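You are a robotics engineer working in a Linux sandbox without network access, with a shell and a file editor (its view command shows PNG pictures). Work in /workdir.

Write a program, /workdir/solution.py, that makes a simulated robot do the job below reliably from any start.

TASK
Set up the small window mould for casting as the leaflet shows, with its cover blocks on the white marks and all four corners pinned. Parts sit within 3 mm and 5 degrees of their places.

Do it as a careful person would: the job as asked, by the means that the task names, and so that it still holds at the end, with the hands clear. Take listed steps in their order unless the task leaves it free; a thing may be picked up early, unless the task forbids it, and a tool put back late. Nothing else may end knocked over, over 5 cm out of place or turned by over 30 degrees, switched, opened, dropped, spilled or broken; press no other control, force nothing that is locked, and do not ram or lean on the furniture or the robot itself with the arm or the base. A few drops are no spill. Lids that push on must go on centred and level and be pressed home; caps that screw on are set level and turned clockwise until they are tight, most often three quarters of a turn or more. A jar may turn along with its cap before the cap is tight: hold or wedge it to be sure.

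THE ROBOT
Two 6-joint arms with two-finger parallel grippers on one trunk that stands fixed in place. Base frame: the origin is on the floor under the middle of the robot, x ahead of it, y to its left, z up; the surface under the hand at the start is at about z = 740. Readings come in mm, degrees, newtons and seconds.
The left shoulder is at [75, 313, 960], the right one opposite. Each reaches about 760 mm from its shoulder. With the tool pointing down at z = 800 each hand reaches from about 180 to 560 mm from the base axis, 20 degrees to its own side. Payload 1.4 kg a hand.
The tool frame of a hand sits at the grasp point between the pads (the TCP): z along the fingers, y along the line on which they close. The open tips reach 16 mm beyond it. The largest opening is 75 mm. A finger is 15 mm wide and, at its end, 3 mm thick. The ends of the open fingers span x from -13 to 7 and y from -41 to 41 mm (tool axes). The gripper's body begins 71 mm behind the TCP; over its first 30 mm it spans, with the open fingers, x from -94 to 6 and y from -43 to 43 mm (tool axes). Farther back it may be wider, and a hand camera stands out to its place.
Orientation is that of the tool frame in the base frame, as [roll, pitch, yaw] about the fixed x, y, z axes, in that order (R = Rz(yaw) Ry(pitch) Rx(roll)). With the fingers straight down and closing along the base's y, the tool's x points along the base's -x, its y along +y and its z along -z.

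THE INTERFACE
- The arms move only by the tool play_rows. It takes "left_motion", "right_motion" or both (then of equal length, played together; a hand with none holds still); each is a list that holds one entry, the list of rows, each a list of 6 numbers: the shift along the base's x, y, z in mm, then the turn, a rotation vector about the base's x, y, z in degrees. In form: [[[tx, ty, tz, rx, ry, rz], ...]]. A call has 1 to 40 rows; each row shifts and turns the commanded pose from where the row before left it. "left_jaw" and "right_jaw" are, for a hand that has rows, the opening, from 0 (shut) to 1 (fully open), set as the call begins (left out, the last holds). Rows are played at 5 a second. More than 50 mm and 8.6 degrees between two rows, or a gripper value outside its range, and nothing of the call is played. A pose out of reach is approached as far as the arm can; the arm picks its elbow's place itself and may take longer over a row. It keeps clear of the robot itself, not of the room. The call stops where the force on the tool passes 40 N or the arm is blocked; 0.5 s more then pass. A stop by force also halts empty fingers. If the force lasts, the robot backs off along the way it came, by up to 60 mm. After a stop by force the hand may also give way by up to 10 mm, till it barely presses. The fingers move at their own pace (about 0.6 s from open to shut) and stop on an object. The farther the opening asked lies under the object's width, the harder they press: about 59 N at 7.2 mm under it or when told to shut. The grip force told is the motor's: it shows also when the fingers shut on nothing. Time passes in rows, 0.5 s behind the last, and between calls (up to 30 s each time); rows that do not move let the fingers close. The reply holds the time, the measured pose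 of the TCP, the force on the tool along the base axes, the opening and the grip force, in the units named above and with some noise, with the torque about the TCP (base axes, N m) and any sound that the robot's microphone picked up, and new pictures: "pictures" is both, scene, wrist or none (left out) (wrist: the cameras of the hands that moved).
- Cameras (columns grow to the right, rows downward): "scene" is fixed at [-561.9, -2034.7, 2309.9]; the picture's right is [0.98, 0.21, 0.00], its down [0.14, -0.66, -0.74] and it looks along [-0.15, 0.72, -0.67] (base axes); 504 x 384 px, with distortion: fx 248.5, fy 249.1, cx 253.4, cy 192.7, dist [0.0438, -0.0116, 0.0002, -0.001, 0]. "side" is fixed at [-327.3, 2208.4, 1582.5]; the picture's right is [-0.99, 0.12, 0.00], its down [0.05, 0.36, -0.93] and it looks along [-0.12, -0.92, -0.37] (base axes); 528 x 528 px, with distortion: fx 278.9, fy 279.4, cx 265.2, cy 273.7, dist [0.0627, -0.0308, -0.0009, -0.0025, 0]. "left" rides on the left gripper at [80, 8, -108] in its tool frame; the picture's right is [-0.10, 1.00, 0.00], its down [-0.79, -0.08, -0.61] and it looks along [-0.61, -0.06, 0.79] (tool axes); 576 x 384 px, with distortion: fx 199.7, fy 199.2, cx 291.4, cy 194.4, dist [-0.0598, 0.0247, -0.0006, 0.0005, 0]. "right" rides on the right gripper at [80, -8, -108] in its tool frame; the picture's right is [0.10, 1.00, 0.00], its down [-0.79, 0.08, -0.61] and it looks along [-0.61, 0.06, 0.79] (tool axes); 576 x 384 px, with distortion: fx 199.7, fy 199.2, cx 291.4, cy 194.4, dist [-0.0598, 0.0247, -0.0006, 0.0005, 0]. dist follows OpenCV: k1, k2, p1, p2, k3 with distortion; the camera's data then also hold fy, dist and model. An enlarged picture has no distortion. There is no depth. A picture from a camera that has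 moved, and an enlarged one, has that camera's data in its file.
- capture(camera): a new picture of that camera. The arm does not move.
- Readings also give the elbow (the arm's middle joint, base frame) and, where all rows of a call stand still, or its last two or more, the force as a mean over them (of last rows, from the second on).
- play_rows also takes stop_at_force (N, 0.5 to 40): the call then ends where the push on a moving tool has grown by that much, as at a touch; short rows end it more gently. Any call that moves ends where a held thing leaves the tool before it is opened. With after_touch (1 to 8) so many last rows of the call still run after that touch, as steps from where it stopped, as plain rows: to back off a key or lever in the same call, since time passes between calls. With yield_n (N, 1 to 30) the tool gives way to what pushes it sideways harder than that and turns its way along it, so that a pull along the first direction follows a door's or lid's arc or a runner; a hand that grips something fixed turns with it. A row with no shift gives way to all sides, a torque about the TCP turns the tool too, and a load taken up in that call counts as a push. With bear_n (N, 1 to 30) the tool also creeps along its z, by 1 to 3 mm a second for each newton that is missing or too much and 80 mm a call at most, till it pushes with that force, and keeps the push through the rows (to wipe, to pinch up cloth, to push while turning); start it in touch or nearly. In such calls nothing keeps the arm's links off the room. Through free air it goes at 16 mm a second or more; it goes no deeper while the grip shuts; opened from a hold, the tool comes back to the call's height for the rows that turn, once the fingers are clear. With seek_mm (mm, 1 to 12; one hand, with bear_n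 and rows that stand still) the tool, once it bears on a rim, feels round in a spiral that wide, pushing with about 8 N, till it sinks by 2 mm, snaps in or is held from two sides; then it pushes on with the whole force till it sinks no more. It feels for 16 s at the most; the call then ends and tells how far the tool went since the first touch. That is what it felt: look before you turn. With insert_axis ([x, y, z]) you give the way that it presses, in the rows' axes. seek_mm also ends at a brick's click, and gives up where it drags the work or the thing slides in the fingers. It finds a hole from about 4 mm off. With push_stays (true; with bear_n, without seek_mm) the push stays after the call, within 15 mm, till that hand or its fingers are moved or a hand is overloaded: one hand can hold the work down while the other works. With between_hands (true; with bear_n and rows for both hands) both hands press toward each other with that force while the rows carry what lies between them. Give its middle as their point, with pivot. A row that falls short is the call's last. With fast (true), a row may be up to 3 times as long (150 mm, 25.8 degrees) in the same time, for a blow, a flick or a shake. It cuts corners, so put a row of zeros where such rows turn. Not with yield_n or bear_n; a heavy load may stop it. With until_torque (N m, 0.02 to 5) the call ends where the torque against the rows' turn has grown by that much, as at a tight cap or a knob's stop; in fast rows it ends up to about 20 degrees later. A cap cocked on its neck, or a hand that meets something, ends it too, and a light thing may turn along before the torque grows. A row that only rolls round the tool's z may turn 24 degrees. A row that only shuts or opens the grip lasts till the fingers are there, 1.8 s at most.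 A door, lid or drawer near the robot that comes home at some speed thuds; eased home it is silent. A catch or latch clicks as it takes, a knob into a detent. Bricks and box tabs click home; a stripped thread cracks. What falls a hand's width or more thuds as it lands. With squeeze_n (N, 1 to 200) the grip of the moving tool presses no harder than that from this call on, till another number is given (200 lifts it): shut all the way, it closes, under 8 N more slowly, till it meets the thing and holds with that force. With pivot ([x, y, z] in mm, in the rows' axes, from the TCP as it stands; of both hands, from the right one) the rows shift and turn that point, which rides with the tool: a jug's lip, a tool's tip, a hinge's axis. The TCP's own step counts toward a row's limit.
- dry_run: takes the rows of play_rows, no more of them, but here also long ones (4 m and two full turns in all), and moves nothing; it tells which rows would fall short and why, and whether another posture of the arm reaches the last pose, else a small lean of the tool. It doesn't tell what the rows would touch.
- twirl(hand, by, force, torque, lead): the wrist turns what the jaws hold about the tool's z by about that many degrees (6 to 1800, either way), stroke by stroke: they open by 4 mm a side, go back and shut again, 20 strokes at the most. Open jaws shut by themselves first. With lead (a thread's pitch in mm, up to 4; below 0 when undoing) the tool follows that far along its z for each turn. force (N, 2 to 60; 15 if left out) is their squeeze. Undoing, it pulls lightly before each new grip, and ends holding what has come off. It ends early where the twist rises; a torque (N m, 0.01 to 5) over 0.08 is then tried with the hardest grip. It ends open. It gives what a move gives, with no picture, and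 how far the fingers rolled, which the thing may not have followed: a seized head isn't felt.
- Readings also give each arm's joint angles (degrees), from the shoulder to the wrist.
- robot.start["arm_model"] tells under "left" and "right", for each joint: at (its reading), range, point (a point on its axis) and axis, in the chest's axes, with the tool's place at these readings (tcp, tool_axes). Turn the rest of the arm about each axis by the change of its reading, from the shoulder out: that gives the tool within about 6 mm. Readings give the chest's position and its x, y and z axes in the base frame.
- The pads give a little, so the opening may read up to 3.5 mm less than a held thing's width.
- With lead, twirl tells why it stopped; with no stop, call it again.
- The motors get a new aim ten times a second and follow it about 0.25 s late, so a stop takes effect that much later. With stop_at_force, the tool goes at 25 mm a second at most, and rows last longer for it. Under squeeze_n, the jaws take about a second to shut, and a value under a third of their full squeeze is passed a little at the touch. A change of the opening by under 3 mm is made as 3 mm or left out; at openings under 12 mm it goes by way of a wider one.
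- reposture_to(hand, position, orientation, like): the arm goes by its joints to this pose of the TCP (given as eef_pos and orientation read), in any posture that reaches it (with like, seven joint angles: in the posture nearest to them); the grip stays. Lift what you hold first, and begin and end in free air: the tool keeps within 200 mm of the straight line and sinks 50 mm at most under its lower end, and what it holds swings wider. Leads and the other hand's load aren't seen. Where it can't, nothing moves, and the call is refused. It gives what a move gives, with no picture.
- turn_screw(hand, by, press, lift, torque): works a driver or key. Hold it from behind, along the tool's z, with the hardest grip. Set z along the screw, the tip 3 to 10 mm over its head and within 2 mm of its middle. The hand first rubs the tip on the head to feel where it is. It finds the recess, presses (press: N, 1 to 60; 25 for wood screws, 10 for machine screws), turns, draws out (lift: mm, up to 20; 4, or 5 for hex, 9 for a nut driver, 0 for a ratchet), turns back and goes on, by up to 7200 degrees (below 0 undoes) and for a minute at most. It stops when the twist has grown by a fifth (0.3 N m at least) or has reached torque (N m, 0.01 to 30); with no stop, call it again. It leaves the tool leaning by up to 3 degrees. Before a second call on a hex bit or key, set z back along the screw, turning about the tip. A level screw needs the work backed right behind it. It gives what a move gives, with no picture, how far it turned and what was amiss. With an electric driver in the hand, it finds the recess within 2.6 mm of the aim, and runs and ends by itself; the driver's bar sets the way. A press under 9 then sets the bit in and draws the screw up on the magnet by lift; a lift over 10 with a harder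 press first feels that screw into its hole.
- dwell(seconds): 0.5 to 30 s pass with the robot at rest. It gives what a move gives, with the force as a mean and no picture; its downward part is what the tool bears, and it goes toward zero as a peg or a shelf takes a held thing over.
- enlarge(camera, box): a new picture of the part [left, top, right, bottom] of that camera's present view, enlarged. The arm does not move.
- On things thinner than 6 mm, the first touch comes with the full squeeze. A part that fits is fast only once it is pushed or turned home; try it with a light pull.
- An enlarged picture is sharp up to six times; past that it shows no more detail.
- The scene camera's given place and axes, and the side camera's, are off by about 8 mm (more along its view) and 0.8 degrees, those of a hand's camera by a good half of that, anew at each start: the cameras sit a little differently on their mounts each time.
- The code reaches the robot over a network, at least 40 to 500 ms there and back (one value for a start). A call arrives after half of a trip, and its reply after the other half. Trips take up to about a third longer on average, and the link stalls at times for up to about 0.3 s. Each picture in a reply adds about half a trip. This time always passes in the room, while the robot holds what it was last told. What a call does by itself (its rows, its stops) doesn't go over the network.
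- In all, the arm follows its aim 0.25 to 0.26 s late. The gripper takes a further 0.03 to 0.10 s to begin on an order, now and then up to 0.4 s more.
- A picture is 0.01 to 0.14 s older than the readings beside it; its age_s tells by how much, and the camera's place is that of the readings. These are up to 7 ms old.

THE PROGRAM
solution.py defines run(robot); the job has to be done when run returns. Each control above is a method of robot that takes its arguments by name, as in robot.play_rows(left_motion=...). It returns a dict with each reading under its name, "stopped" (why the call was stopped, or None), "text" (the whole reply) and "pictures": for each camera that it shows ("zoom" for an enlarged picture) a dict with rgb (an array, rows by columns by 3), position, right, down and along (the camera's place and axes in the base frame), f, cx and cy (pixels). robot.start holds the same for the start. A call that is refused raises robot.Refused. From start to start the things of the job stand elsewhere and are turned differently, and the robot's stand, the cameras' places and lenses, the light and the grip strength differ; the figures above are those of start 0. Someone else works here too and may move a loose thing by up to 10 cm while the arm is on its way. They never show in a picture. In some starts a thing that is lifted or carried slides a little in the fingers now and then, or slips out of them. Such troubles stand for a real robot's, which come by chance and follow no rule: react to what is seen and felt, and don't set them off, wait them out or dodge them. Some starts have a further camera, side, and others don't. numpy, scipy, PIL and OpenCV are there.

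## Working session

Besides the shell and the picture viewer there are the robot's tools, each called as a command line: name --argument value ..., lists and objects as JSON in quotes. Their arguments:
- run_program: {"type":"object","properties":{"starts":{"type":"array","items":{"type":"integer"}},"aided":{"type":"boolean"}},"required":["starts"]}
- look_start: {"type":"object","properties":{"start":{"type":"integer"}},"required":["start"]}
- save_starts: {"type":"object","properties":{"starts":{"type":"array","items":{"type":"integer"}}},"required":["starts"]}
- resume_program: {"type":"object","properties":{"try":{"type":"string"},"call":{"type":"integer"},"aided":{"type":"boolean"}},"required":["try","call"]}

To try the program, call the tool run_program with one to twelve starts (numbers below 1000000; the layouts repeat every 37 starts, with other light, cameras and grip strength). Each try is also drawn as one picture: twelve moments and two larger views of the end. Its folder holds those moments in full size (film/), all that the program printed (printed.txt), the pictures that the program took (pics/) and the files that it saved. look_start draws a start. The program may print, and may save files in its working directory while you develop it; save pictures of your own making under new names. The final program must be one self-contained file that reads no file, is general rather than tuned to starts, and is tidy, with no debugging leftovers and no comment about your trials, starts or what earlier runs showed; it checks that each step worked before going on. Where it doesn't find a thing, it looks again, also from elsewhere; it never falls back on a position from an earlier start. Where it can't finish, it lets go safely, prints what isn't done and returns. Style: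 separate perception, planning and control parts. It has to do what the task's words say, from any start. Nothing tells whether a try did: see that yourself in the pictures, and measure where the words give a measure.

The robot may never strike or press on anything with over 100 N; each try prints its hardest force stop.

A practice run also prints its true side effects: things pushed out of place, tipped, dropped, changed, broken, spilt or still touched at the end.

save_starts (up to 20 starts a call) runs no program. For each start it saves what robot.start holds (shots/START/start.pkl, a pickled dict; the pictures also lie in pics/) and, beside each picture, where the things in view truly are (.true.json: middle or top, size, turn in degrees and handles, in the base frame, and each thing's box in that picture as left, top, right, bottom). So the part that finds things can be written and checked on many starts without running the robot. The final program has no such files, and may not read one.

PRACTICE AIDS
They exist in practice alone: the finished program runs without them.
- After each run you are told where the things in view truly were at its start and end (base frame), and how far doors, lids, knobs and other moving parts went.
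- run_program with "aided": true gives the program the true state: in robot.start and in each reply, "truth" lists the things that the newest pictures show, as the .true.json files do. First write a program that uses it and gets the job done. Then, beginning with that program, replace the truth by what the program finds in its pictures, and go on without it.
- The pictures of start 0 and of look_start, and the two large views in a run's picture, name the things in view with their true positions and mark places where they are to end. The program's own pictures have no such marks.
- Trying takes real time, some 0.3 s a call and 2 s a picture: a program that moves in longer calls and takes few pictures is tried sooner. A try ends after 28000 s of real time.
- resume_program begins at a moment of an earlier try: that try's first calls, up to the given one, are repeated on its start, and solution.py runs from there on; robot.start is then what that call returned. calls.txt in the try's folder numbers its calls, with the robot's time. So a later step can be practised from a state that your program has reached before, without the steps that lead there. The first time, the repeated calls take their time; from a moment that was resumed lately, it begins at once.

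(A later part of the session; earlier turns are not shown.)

```bash
cd /workdir && sed -n 330,470p src/i_plan.py
```

```text
            if np.any(hopeful) and (left := np.dot((0.7, 0.3), [self.burden(after, room) for after in self.outcomes(stroke)])) < now - 1:
                end = ways.stand(pose, 18, None, hopeful, stroke=stroke)
                offers += [end._replace(risks=end.risks + 2 * left + toll)] * int(np.isfinite(end.risks).any())
        best = sorted(offers, key=lambda end: (end.risks + ways.costs).min())[:4]
        return least_risky([ways.move(ways.start, end) for end in offers] + [ways.by_way_of(self.NOTCHES, ways.start, end, True, False) for end in best])


# ============================================================================ planning: what to do next

class Planner:
    """Chooses the next Move in the room that a Scout keeps."""

    def __init__(self, scout):
        self.scout, self.shunned, self.unrakable = scout, [], []

    def next_rake(self, due, only=None):
        """A Move towards raking in what lies too far out, or None. Blocks are raked when their turn comes, pins before the rods go in."""
        scout, kind = self.scout, {BLOCK: BLOCK, ROD: PIN}.get(due)
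        rakings = [Raking(scout, thing) for thing in scout.all_of(kind) if thing.goal is None and thing not in self.unrakable]
        if kind is PIN or all(raking.needed for raking in rakings):
            rods = [t for t in scout.all_of(ROD) if t is only] or [t for t in scout.all_of(ROD) if t.goal is None]
            for raking in sorted((raking for raking in rakings if raking.needed), key=lambda raking: remoteness(scout, raking.thing.centre)):
                move = least_risky(raking.plan(rod, self.shunned) for rod in rods)
                if move:
                    return move
                self.unrakable.append(raking.thing)
        return None

    def next_move(self, kind, only=None):
        """A Move towards filling the goals of a kind, or None. It is a Move with the thing `only`, if that serves."""
        return self.next_rake(kind, only) or self.next_transport(kind, only)

    def next_transport(self, kind, only):
        """A Move that brings a thing nearer to a goal of its kind, or takes away what is in the way; or None.

        Only if nothing else helps may the fingers brush what lies beside the thing.
        """
        goals, loose = self.scout.open_goals(kind), [t for t in self.scout.all_of(kind) if t.goal is None]
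        others = [t for t in self.scout.things if t.kind in STEPS and (t.goal is None or STEPS.index(t.kind) > STEPS.index(kind))]
        blocking = [t for t in (obstacle_over(Thing(kind, goal), others, 0) for goal in goals) if t]
        uncovered = [t for t in loose if obstacle_over(t, others, 3) is None]
        due = [t for t in loose if t is only] or blocking or [t for t in loose if any(t.bound_for is goal for goal in goals)]
        thing = (due or uncovered or loose)[0]
        for _ in range(3):
            cover = obstacle_over(thing, others, 3)
            thing, due = (cover, [cover]) if cover else (thing, due)
        free = [goal for goal in goals if obstacle_over(Thing(kind, goal), [t for t in others if t is not thing], 0) is None]
        for slop in (0, 3, 7):
            if thing.kind is not kind or not free:
                move = self.detour(thing, thing.kind.goals[0] if thing.goal is None else thing.goal, slop, aside=True)
            else:
                move = (due and self.towards([thing], [goal for goal in free if goal is thing.bound_for], slop)
                        or due and self.towards([thing], free, slop) or self.towards(uncovered, free, slop))
            if move:
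                return move
        return None

    def towards(self, things, goals, slop):
        """The next Move that one of the things makes towards one of the goals: the hardest goal first, if all can be filled."""
        easy, options = 2 * MOVE_RISK + 2, []
        for thing in things if goals else ():
            ways = Transport(self.scout, thing, self.shunned, slop)
            options.append([(ways.move(ways.start, ways.stand(goal, thing.kind.entry, goal)), ways.awkwardness) for goal in goals])
        direct = [min(column, key=lambda option: (min(option[0].risk, easy), option[1]))[0] for column in zip(*options)]
        for move in sorted(direct, key=lambda move: move.risk * (1 if len(things) < len(goals) else -1)):
            best = move if move.risk <= easy else self.detour(move.thing, move.goal, slop)
            if best:
                move.thing.bound_for = move.goal
                return best
        return None

    def detour(self, thing, goal, slop, aside=False):
        """The first Move on any way to the goal, or None."""
        ways = Transport(self.scout, thing, self.shunned, slop)
        if thing.kind.small and not is_standing_pin(thing) and ways.awkwardness > 6:
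            ways = Transport(self.scout, thing, self.shunned, slop, nipping=True)
        move = ways.roundabout(ways.start, goal, aside=aside)
        if move is None and thing.kind in WALLS and lean_of(thing.pose) > 20:
            ways = Transport(self.scout, thing, self.shunned, slop, grasps=usable_grasps(thing.kind, handles=True))
            return ways.handover(goal) or ways.lay_out()
        if thing.kind is FRAME and not aside and not slop and thing.centre[2] < 7 and (move is None or move.risk > 12):
            return least_risky([move, plan_drag(self.scout, thing, goal, self.shunned)])
        return move

    def retreat(self, hand, width, origin):
        """A Move that rids the hand of what it holds, best at the pose `origin` if that is given; or None."""
        scout, thing, kind = self.scout, hand.held, hand.held.kind
        ways = Transport(scout, thing, grasps=[Grasp(inv(hand.grip), width, True, 0)])
        spots = [] if origin is None else [(-3, origin, entry_of(Thing(kind, origin)))]
        for rest in kind.lies:
            spots += [(0, pose, 0.0) for pose in free_places(kind, rest, ways.rooms[0], scout.is_bare, scout.rng, 150)]
        h, moves = scout.hands.index(hand), []
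        chosen = (np.arange(2) == h)[:, None]
        hopes = [toll + ways.stand(pose, entry, None, chosen, (None, None)).risks.min() + norm(pose[:3, 3] - thing.centre) / 300
                 for toll, pose, entry in spots]
        for i in np.argsort(hopes)[:30]:
            _, pose, entry = spots[i]
            end = ways.stand(pose, entry, None, chosen)
            pose = pose @ kind.symmetries[end.symmetry[h, 0]]
            moves.append(Move(hopes[i] + end.risks.min(), hand, thing, ways.grasps[0], thing.pose, pose, entry, None))
        return least_risky(moves)


def drift(thing, point):
    """How far, sideways, a part in the mould has a point of it from where its goal would have it."""
    return (carry(thing.pose @ inv(thing.goal), point) - point) * (1, 1, 0)


def way_in(move, things):
    """The poses through which a held thing goes down into its place, from the one at which it is measured.

    Long walls lean on their dowels from inside, which leaves the most room between them. A short wall
    has a millimetre to spare, so it dips one end in first and feels along to the long wall with it.
    """
    kind, end = move.thing.kind, move.end
    walls = {k: [t for t in things if t.kind is k and t.goal is not None] for k in WALLS}
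    top = shift(z=move.entry + HOVER)
    if move.goal is None:
        return np.array([top @ end, end])
    if kind is LONG_WALL:
        return np.array([top @ end, shift(z=6) @ end, end @ shift(y=1.2)])
    if kind is SHORT_WALL:
        end = shift(*np.mean([drift(wall, end[:3, 3]) for wall in walls[LONG_WALL]], axis=0)) @ end
        dips = [(-3, 65, 3), (-3, 50, 3), (1.5, 50, 3), (2.5, 50, 3), (2, 44, 0.5), (0, 38, 0), (0, 0, 0)]
        return np.array([end @ frame(rot('y', tilt), (x, 0, z)) for x, z, tilt in dips])
    if kind is PIN:
        wall = min(walls[SHORT_WALL], key=lambda wall: norm(wall.centre - end[:3, 3]))
        end = shift(*drift(wall, end[:3, 3])) @ end
    return np.array([top @ end, end])


def way_along(move, grip):
    """The tool poses of a rake's stroke: from above, down until the rod's end bears on the bench, along, and off the thing."""
    level, motion = move.end @ inv(grip), move.stroke.motion
    lever = min(carry(move.end, ROD.outline), key=lambda point: point[2]) - level[:3, 3]
    dipped = stepped(level, np.r_[0, 0, 0, np.cross(Z, unit(lever)) * np.degrees(4 / norm(lever))])
    top, off = shift(z=move.entry + HOVER), moved(motion @ level, -4 * unit(motion[:3, 3]))
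    return np.array([top @ level, dipped, motion @ dipped, off, top @ off])
```

```bash
cd /workdir && cat src/h_room.py && cat src/k_scout.py
```

```text
# ============================================================================ planning: free space and routes

@functools.lru_cache(64)
def hand_balls(opening):
    """Spheres (x, y, z, radius) that fill the hand, in the tool's frame."""
    rows = ((13.5, 1.7, -5.5), (10.5, 2, -8), (6.5, 2.4, -10.5), (2, 2.8, -15), (-3, 3.2, -19), (-9, 4, -23), (-17, 5.3, -32),
            (-27, 8, -40), (-41, 11.5, -56), (-57, 14, -78))
    finger = [(x, r, z, r) for z, r, far in rows for x in np.linspace(far, 6.5 - r, 4 if z > 5 else 5)]
    finger += [(x, y, 15.5, 0) for x in (6, -6.5) for y in (0, 2.5)] + [(-84, y, -52, 10) for y in (5, 18)]
    finger = np.array(finger) + (0, opening / 2, 0, 0)
    body = [(x, y, -86, 19) for x in (-79, -56, -32, -9) for y in (-34, -11, 11, 34)]
    body += [(x, y, z, 9) for x in (-90, 2) for y in (-43, 43) for z in (-75, -97)]
    body += [(-44, 0, -125, 36), (-44, 0, -166, 45), (60, 0, -126, 14), (25, 0, -126, 14)]
    body += [(89, y, -124, 17) for y in (-16, 0, 16)]
    return np.vstack([finger, finger * (1, -1, 1, 1), body])


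def held_balls(kind, grip):
    return np.c_[carry(grip, kind.outline), np.zeros(len(kind.outline))]


def arm_boxes(model, q, opening):
    """An arm's upper arm, forearm and hand as (pose, boxes)."""
    links, half = link_frames(q), opening / 2
    hand = [[(-115, -75, -230), (127, 75, -58)], [(-95, -27 - half, -58), (10, 27 + half, -22)], [(-38, -11 - half, -22), (10, 11 + half, 18)]]
    return [(model.stand @ sided(model.side, links[1]), np.array([[(-55, -55, 0), (55, 55, 264)]])),
            (model.stand @ sided(model.side, links[2]), np.array([[(-115, -60, -60), (60, 60, 315)]])),
            (model.tool(q), np.array(hand))]


class Room:
    """Obstacles, as posed boxes over a level floor."""

    ROOMY = 34.0

    def __init__(self, posed_boxes, floor=TABLE):
        self.floor, self.boxes = floor, []
        for pose, boxes in posed_boxes:
            for low, high in boxes:
                corners = carry(pose, box(*np.c_[low, high].ravel()))
                self.boxes.append((inv(pose @ shift(*(low + high) / 2)), (high - low) / 2, corners.min(0), corners.max(0)))

    def gaps(self, poses, balls, cap=ROOMY, floor=True):
        """For each pose, how far the spheres that ride on it stay from all obstacles, up to cap."""
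        centres = (poses[:, :3, :3] @ balls[:, :3].T + poses[:, :3, 3:]).transpose(1, 0, 2).reshape(3, -1).astype(np.float32)
        radii = np.tile(balls[:, 3], len(poses)).astype(np.float32)
        gap = np.minimum(centres[2] - radii - (self.floor if floor else -np.inf), cap)
        lows, highs = centres - (radii + cap), centres + (radii + cap)
        least, most = lows.min(1), highs.max(1)
        for back, half, low, high in self.boxes:
            if (least < high).all() and (most > low).all():
                near = np.flatnonzero((lows[2] < high[2]) & (highs[0] > low[0]) & (lows[0] < high[0])
                                      & (highs[1] > low[1]) & (lows[1] < high[1]))
                outside = np.abs(carry(back, centres[:, near].T)) - half
                distance = norm(np.maximum(outside, 0), axis=1) + np.minimum(outside.max(1, initial=-99), 0)
                gap[near] = np.minimum(gap[near], distance - radii[near])
        return gap.reshape(len(poses), -1).min(1)


BODY = Room([(np.eye(4), TRUNK.boxes)])


def body_gaps(side, qs, balls, cap=Room.ROOMY):
    """How far the hand is from where its controller, which goes by the readings, halts it before the trunk."""
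    poses, gaps = forward(side, qs), np.full(len(qs), float(cap))
    near = poses[:, 0, 3] < 350
    if near.any():
        gaps[near] = BODY.gaps(poses[near], balls, cap + 8) - 8
    return gaps


def moved(poses, by):
    poses = np.array(poses)
    poses[..., :3, 3] += by
    return poses


def stride(poses, qs):
    """The size of the steps between neighbouring poses: mm, with turns counted in."""
    chord = norm(np.diff(poses[:, :3, :3], axis=0), axis=(1, 2)) / np.sqrt(8)
    return np.max([norm(np.diff(poses[:, :3, 3], axis=0), axis=1), 10 * np.degrees(np.arcsin(np.minimum(chord, 1))),
                   5 * np.abs(np.diff(qs, axis=0)).max(1)], axis=0)


def plan_route(hand, room, balls, goal, rng, least=4.0):
    """Joint readings from where the hand is to the goal readings, with the gap at each, or None.

    A lazily checked roadmap of poses around both ends and between them, on a second try also with the hand more upright.
    Narrow stretches cost more, and so do, as the search goes on, the legs that are still unchecked.
    """
    ends = np.array([hand.q, goal])
    A, B = hand.tools(ends)

    def gaps_at(qs):
        return np.minimum(room.gaps(hand.tools(qs), balls), body_gaps(hand.side, qs, balls))

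    least = min(least, gaps_at(ends).min() - 0.7)
    for spread in (1.0, 2.5):
        vias = [moved(T, heading * length) for T in (A, B) for length in (35, 75, 130)
                for heading in (Z, X, -T[:3, 2], unit(X + Z), unit(X + Y + Z), unit(X - Y + Z))]
        vias += [moved(T, rng.normal(size=3) * (25, 25, 10)) for T in (A, B) for _ in range(int(8 * (spread - 1)))]
        for share in rng.uniform(size=int(16 * spread ** 2)):
            via = moved(stepped(A, step(A, B) * share), rng.normal(size=3) * (45, 45, 0) * spread)
            vias.append(moved(via, (0, 0, max(rng.uniform(90, 130 + 70 * spread) - via[2, 3], 0))))
        for share in rng.uniform(size=int(30 * (spread - 1))):
            via = hand.tools(ends[0] + share * (goal - ends[0]))
            inward = (hand.model.shoulder_place - via[:3, 3]) * rng.uniform(0, 0.4)
            vias.append(stepped(via, np.r_[inward[:2], rng.uniform(110, 220) - via[2, 3], np.degrees(np.cross(Z, via[:3, 2]))]))
        nodes = hand.joints(np.array(vias))
        nodes = nodes[hand.model.slack(nodes) > 2]
        nodes = np.vstack([ends, nodes[gaps_at(nodes) > least] if len(nodes) else nodes])
        places = hand.tools(nodes)[:, :3, 3]
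        lengths = 15 + np.maximum(norm(places[:, None] - places, axis=2), 5 * np.abs(nodes[:, None] - nodes).max(2))
        costs, checked = np.full(lengths.shape, np.nan), {}
        for count in range(250):
            guess = np.where(np.isnan(costs), lengths * (1 + count / 10 + (count / 50) ** 3), costs)
            total, before = dijkstra(np.where(np.isfinite(guess), guess, 0), indices=1, return_predecessors=True)
            if not np.isfinite(total[0]):
                break
            chain = [0]
            while chain[-1] != 1:
                chain.append(before[chain[-1]])
            legs = list(zip(chain, chain[1:]))
            fresh = [leg for leg in legs if leg not in checked]
            if not fresh:
                return tuple(np.concatenate([checked[leg][k] for leg in legs]) for k in (0, 1))
            i, j = fresh[-(count % 2)]
            qs = np.linspace(nodes[i], nodes[j], int(lengths[i, j] / 7) + 2)
            gaps = gaps_at(qs)
            checked[i, j], checked[j, i] = (qs, gaps), (qs[::-1], gaps[::-1])
            tight = np.mean(10 * (1 - gaps / Room.ROOMY) ** 2 + 70 * np.exp(-np.maximum(gaps, 0) / 5))
            costs[i, j] = costs[j, i] = lengths[i, j] * (1 + tight) if gaps.min() > least else np.inf
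    return None


# ============================================================================ planning: where to look from

DOWN = np.diag([-1.0, 1.0, -1.0])


def tool_turn(yaw, lean, roll=0.0):
    """Fingers down, leaning forward by `lean` and sideways by `roll`, heading `yaw`."""
    return rot('z', yaw) @ rot('y', -lean) @ rot('x', roll) @ DOWN


def viewpoints(hand, room, targets, distances, rng, count=600, least=20.0):
    """Random, reachable and free tool poses whose camera has one of the targets in front of the fingers."""
    shoulder, poses = hand.model.shoulder_place, []
    for target in targets[rng.integers(len(targets), size=count)]:
        heading = np.degrees(np.arctan2(*(target - shoulder)[1::-1]))
        R = tool_turn(heading + rng.uniform(-80, 80), rng.uniform(-35, 45), rng.normal() * 14)
        gaze = unit(np.array([rng.normal() * 0.25, rng.uniform(-0.6, -0.25), 1]))
        poses.append(frame(R, target - R @ carry(hand.model.seat, gaze * rng.uniform(*distances))))
    poses = np.array(poses)
    qs = hand.joints(poses)
    poses = poses[(slack(qs) > 7) & (qs[:, 2] > 42)]
    if len(poses):
        poses = poses[room.gaps(poses, hand_balls(40), cap=least + 1) > least]
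    return poses[body_gaps(hand.side, hand.joints(poses), hand_balls(40), 9) > 8] if len(poses) else poses

# ============================================================================ the job: getting about and looking

class Missing(Trouble):
    """A thing is not where it was thought to be."""

    def __init__(self, thing):
        super().__init__(f'a {thing.kind.name} is not where it was')
        self.thing = thing


class Scout:
    """Keeps the picture of the room, moves the hands through it and looks around."""

    ABOVE_ALL = 75.0

    def __init__(self, robot):
        self.hands = [Hand(robot, side) for side in SIDES]
        self.rng = np.random.default_rng(0)
        self.trunk, self.phantoms, self.floor = Thing(TRUNK, np.eye(4)), [], self.ABOVE_ALL
        self.is_bare = functools.partial(look_up, np.zeros((1, 1), bool), 0, 1)
        self.forget_mould()

    def forget_mould(self):
        """Until the mould is seen, the world's origin is the middle of the space in front of the robot."""
        self.mould, self.things = None, [self.trunk]
        self.set_world(self.trunk.pose @ flat(400, 50, 745))

    def set_world(self, origin):
        for hand in self.hands:
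            hand.model.robot_place = inv(origin) @ hand.model.robot_place
        self.trunk.pose = inv(origin) @ self.trunk.pose

    @property
    def screens(self):
        return [(TRUNK.shape, self.trunk.pose, 8)]

    def other(self, hand):
        return self.hands[hand is self.hands[0]]

    def room(self, hand, skip=None, others_q=None, others_opening=10.0):
        """What the hand has to keep clear of, with the other arm where it is or at the given joint readings."""
        other = self.other(hand)
        boxes = [(t.pose, t.kind.boxes) for t in self.things if t not in (hand.held, skip)]
        arm = (other.q, max(other.opening, 10)) if others_q is None else (others_q, others_opening)
        return Room(boxes + arm_boxes(other.model, *arm), self.floor)

    def balls(self, hand):
        balls = hand_balls(hand.opening)
        return np.vstack([balls, held_balls(hand.held.kind, hand.grip)]) if hand.held else balls

    def go(self, hand, goal, rest=3):
        """Takes the hand, with what it holds, to the goal's joint readings."""
        hand.nudge = np.eye(4)
        if np.abs(goal - hand.q).max() > 0.3:
            route = plan_route(hand, self.room(hand), self.balls(hand), goal, self.rng)
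            if route is None:
                raise Trouble(f'the {hand.side} hand finds no free way')
            hand.travel(*route, rest=rest)

    def park(self, hand):
        if np.abs(hand.q - PARKED).max() > 6:
            self.go(hand, PARKED)

    def take_turn(self, hand):
        """Makes way for this hand."""
        self.park(self.other(hand))
        hand.nudge = np.eye(4)

    def look(self, hand, focus=()):
        """A Shot; if it shows the mould, the camera's place is measured on it and the arm's model learns."""
        shot, other = hand.shoot(focus), self.other(hand)
        shot.add_hand(inv(shot.camera) @ other.tool, other.opening)
        shot.fixed = fix_camera(shot, self.things)
        if shot.fixed:
            hand.model.learn(hand.q, hand.load(hand.q), shot.camera, shot.cov)
            hand.believe(shot.camera)
        return shot

    def start_up(self):
        """Finds the mould, calibrates both arms on it and takes stock of the bench."""
        for hand in self.hands:
            hand.resync()
            hand.set_jaw(4)
        shots = {hand: self.get_bearings(hand) for hand in self.hands}
        (read_a, true_a), (read_b, true_b) = (hand.model.anchor() for hand in self.hands)
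        turn = rot('z', np.degrees(np.arctan2(*(true_b - true_a)[1::-1]) - np.arctan2(*(read_b - read_a)[1::-1])))
        self.trunk.pose = frame(turn, (true_a + true_b - turn @ (read_a + read_b)) / 2)
        self.take_stock(shots)

    def get_bearings(self, hand):
        """Calibrates a hand on the mould, anew if the first sighting is not borne out. Returns the later shots."""
        self.take_turn(hand)
        for _ in range(3):
            self.meet_mould(hand)
            shots = list(self.calibrate(hand))
            if len(shots) >= 4:
                return shots[2:]
            hand.model.forget()
            if not self.other(hand).model.sightings:
                self.forget_mould()
        raise Trouble(f'the {hand.side} camera does not make out the mould')

    def take_stock(self, shots):
        """Finds what is on the bench, and surveys it again while one of the larger things has not turned up."""
        large = (*WALLS, FRAME, PIN_BLOCK, RACK, BAR, ROD)
        for _ in range(3):
            chart = self.survey(shots)
            self.is_bare = chart.bareness()
            for kind in filter(self.missing, (*large, PIN, BLOCK)):
                self.place_leaflet()
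                self.things += find_things(chart, kind, self.things, self.missing(kind))
            self.place_leaflet()
            if not any(map(self.missing, large)):
                break
        self.floor = TABLE
        for holder in 2 * self.all_of(PIN_BLOCK):
            if self.missing(PIN):
                self.search_near(Thing(PIN, holder.pose))
        if self.missing(PIN):
            self.recover(self.survey({}, True), PIN)

    def place_leaflet(self):
        self.things = [thing for thing in self.things if thing.kind is not LEAFLET_SIDE]
        self.things += [Thing(LEAFLET_SIDE, pose) for pose in leaflet_sides(self.is_bare, self.things)]

    def meet_mould(self, hand):
        """Finds the mould with a camera whose place is still known only roughly."""
        middle = np.array([(x, y, 0.0) for x in (-60, 0, 60) for y in (-80, 0, 80)])
        room = self.room(hand)
        for attempt in range(8):
            poses = viewpoints(hand, room, middle * (1 + attempt / 3), (330, 420), self.rng, 60 + 500 // (1 + attempt) ** 2, 60)
            worth = view_worth(poses @ hand.model.seat, middle * 1.8, self.screens).sum(1)
            self.go(hand, hand.joints(poses[np.argmax(worth + 3 * -poses[:, 2, 2])]))
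            shot = hand.shoot()
            pose = find_mould(shot)
            if pose is not None:
                if self.mould is None:
                    self.set_world(flat(*pose[:2, 3], 0, yaw_of(pose)))
                    self.mould = Thing(MOULD, np.eye(4))
                    self.things += [self.mould, Thing(BACKDROP, np.eye(4))]
                    self.place_leaflet()
                return hand.model.learn(hand.q, 0.0, inv(pose) @ shot.camera, np.diag([0.5, 0.5, 0.5, 0.15, 0.15, 0.15]) ** 2)
        raise Trouble('the mould is nowhere to be seen')

    def calibrate(self, hand, views=9):
        """Looks at the mould from the postures about which the arm's model is the least sure."""
        for looks in range(2 * views):
            done = len(hand.model.sightings)
            if done >= views or looks > 3 * done:
                return
            poses = viewpoints(hand, self.room(hand), MOULD_FEATURES, (200, 380), self.rng, 500, 50 if done < 4 else 25)
            poses = poses[np.argsort(-view_worth(poses @ hand.model.seat, MOULD_FEATURES, self.screens).sum(1).clip(0, 4.5), kind='stable')[:25]]
            qs = hand.joints(poses)
            unsure = np.array([np.sqrt(np.diag(hand.model.camera_spread(q)) @ (1, 1, 1, 9, 9, 9)) for q in qs])
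            self.go(hand, qs[np.argmin(np.abs(unsure - 14))])
            shot = self.look(hand)
            if shot.fixed:
                yield shot

    def best_view(self, hand, cells, wanted, taken, screens):
        """(worth, pose) of the viewpoint that shows the most of the wanted cells, away from the cameras taken so far."""
        targets = cells[self.rng.choice(len(cells), 200, p=wanted / wanted.sum())]
        poses = viewpoints(hand, self.room(hand), targets, (260, 400), self.rng, 400)
        if not len(poses):
            return 0.0, None
        cameras, share = poses @ hand.model.seat, 1 / (1 + np.abs(hand.joints(poses) - hand.q).max(1) / 400)
        for camera in taken:
            share *= np.minimum(0.5 + norm(cameras[:, :3, 3] - camera[:3, 3], axis=1) / 300, 1)
        best = np.argsort(-share * (view_worth(cameras, cells, self.screens) @ wanted))[:60 if screens else 1]
        worth = share[best] * (view_worth(cameras[best], cells, self.screens + screens) @ wanted)
        return worth.max(), poses[best[np.argmax(worth)]]

    def sweep(self, hand, cells, wanted, views, enough=3.0):
        """Shots that cover the wanted cells; what they show is struck off."""
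        self.take_turn(hand)
        screens, taken = [(t.kind.shape, t.pose, 0) for t in self.things if t.kind in (*WALLS, PIN_BLOCK)], []
        for _ in range(views):
            worth, pose = self.best_view(hand, cells, wanted, taken, screens)
            if worth < enough:
                return
            self.go(hand, hand.joints(pose))
            shot = self.look(hand)
            taken.append(shot.camera)
            wanted *= 1 - 0.8 * view_worth(shot.camera[None], cells, self.screens)[0] * shot.shows(cells, self.things)
            yield shot

    def paint(self, hand, shots):
        """Tells the shots what the bench's wood looks like to this hand's camera."""
        hand.wood += [tones for tones in (wood_tones(shot, self.things) for shot in shots) if tones is not None]
        for shot in shots:
            shot.wood = np.median(hand.wood, axis=0)
        return shots

    def surface(self):
        """Places all over the bench, just above whatever is known to be there."""
        return np.c_[BENCH[:, :2], ground_map(self.things)(BENCH[:, :2]) + 6]

    def survey(self, shots, cells=OFF_MOULD):
        """A Chart of these cells of the bench. shots holds each hand's earlier ones, and takes in the new."""
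        for hand, side in zip(self.hands[::-1], (-1, 1)):
            wanted = (side * BENCH[:, 1] > -40) * cells * 1.0
            shots[hand] = self.paint(hand, shots.get(hand, []) + list(self.sweep(hand, self.surface(), wanted, 8)))
        return Chart(sum(shots.values(), []), self.things)

    def all_of(self, kind):
        return [thing for thing in self.things if thing.kind is kind]

    def open_goals(self, kind):
        return [goal for goal in kind.goals if not any(thing.goal is goal for thing in self.things)]

    def missing(self, kind):
        return max(len(kind.goals), 1) - len(self.all_of(kind))

    def nearest_hands(self, place):
        return sorted(self.hands, key=lambda hand: norm(place - hand.model.anchor()[1]))

    def look_at(self, hand, thing, cov=None, distances=(230, 350), least=20.0):
        """A Shot with close-ups of the thing's features, from where the hand sees them best; None if it can't.

        Views across the direction in which the thing's place is known worst, by its covariance, are preferred.
        """
        other, room = self.other(hand), self.room(hand)
        poses = viewpoints(hand, room, thing.centre[None], distances, self.rng, 1200, least)
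        if other.held:
            side = np.sign(hand.model.anchor()[1][1] - other.model.anchor()[1][1])
            nearest = (side * carry(other.tool, [(0, 0, 0), (-44, 0, -166)])[:, 1]).max()
            poses = poses[side * poses[:, 1, 3] > nearest + 130]
        if not len(poses):
            return None
        poses = poses[:150]
        cameras, groups = poses @ hand.model.seat, [group[::len(group) // 4 + 1] for group in thing.features]
        screens = self.screens + [(shape, other.tool, 8) for shape in (PALM, *FINGERS.values())]
        near = [(t.kind.shape, t.pose, -0.5) for t in self.things if t is self.mould
                or (t is not thing and t.kind in (FRAME, *WALLS) and distances_between(t, thing).min() < 30)]
        shown = np.array([view_worth(cameras, group, screens + near).mean(1) for group in groups])
        worth = shown.min(0) + shown.mean(0) + 0.5 * view_worth(cameras, MOULD_FEATURES, screens).mean(1)
        if cov is not None:
            worth *= 1.3 - (unit(cameras[:, :3, 3] - thing.centre) @ np.linalg.eigh(cov[:3, :3])[1][:, -1]) ** 2
        self.go(hand, hand.joints(poses[np.argmax(worth / (1 + np.abs(hand.joints(poses) - hand.q).max(1) / 600))]))
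        return self.look(hand, thing.features)

    def sight(self, shot, thing, cov, starts=None, least=0.45):
        """Measures the thing in a shot, as far as that shows it. Returns its covariance.

        The thing counts as missing unless the `least` share of its edges is found.
        """
        if shot is None or shot.shows(carry(thing.pose, thing.kind.outline), self.things, thing).mean() < 0.06:
            return cov
        before = thing.pose, shot.camera
        fit, cov = measure(shot, thing, self.things, cov, starts)
        if fit.support < least - 0.1 * thing.kind.shape.endless:
            thing.pose, shot.camera = before
            raise Missing(thing)
        return cov

    def identify(self, thing):
        """Makes sure, by close looks, that a thing which may have tumbled is there, and how it lies."""
        cov, shots, ground = loose_spread(thing), [], ground_map([other for other in self.things if other is not thing])
        for hand in self.nearest_hands(thing.centre):
            self.take_turn(hand)
            for shot in filter(None, (self.look_at(hand, thing, cov) for _ in range(2 - len(shots)))):
                shots.append(shot)
                if thing.kind not in WALLS:
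                    cov = self.sight(shot, thing, cov + 0.1 * loose_spread(thing), tumbled_poses(thing), least=0.55)
            if len(shots) == 2:
                break
        if thing.kind in WALLS and shots and not fit_toppled(shots, thing, self.things, ground):
            raise Missing(thing)
        if thing.kind.small and not is_standing_pin(thing):
            bed_down(thing, cov, ground)

    def recover(self, chart, kind):
        """Takes up the missing things of a kind that the chart shows, however they lie. Tells whether there were any."""
        known = len(self.things)
        for thing in find_things(chart, kind, self.things, self.missing(kind) + 2, fallen=True, phantoms=self.phantoms):
            if self.missing(kind):
                with contextlib.suppress(Missing):
                    self.things.append(thing)
                    self.identify(thing)
                    if is_possible(thing, self.things[:-1], strict=False):
                        continue
                self.phantoms.append(self.things.pop())
        self.place_leaflet()
        return len(self.things) > known

    def search_near(self, last):
        """Looks for a thing around the place where it was last."""
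        kind, place, shots = last.kind, last.centre[:2], []
        near = norm(BENCH[:, :2] - place, axis=1) < 110 + kind.radius
        for hand in self.nearest_hands(last.centre) if near.any() else ():
            fresh = self.paint(hand, list(self.sweep(hand, self.surface()[near], np.ones(near.sum()), 4, enough=1.0)))
            shots += fresh
            if fresh and self.recover(Chart(shots, self.things, place - 150 - kind.radius, place + 150 + kind.radius), kind):
                return
```

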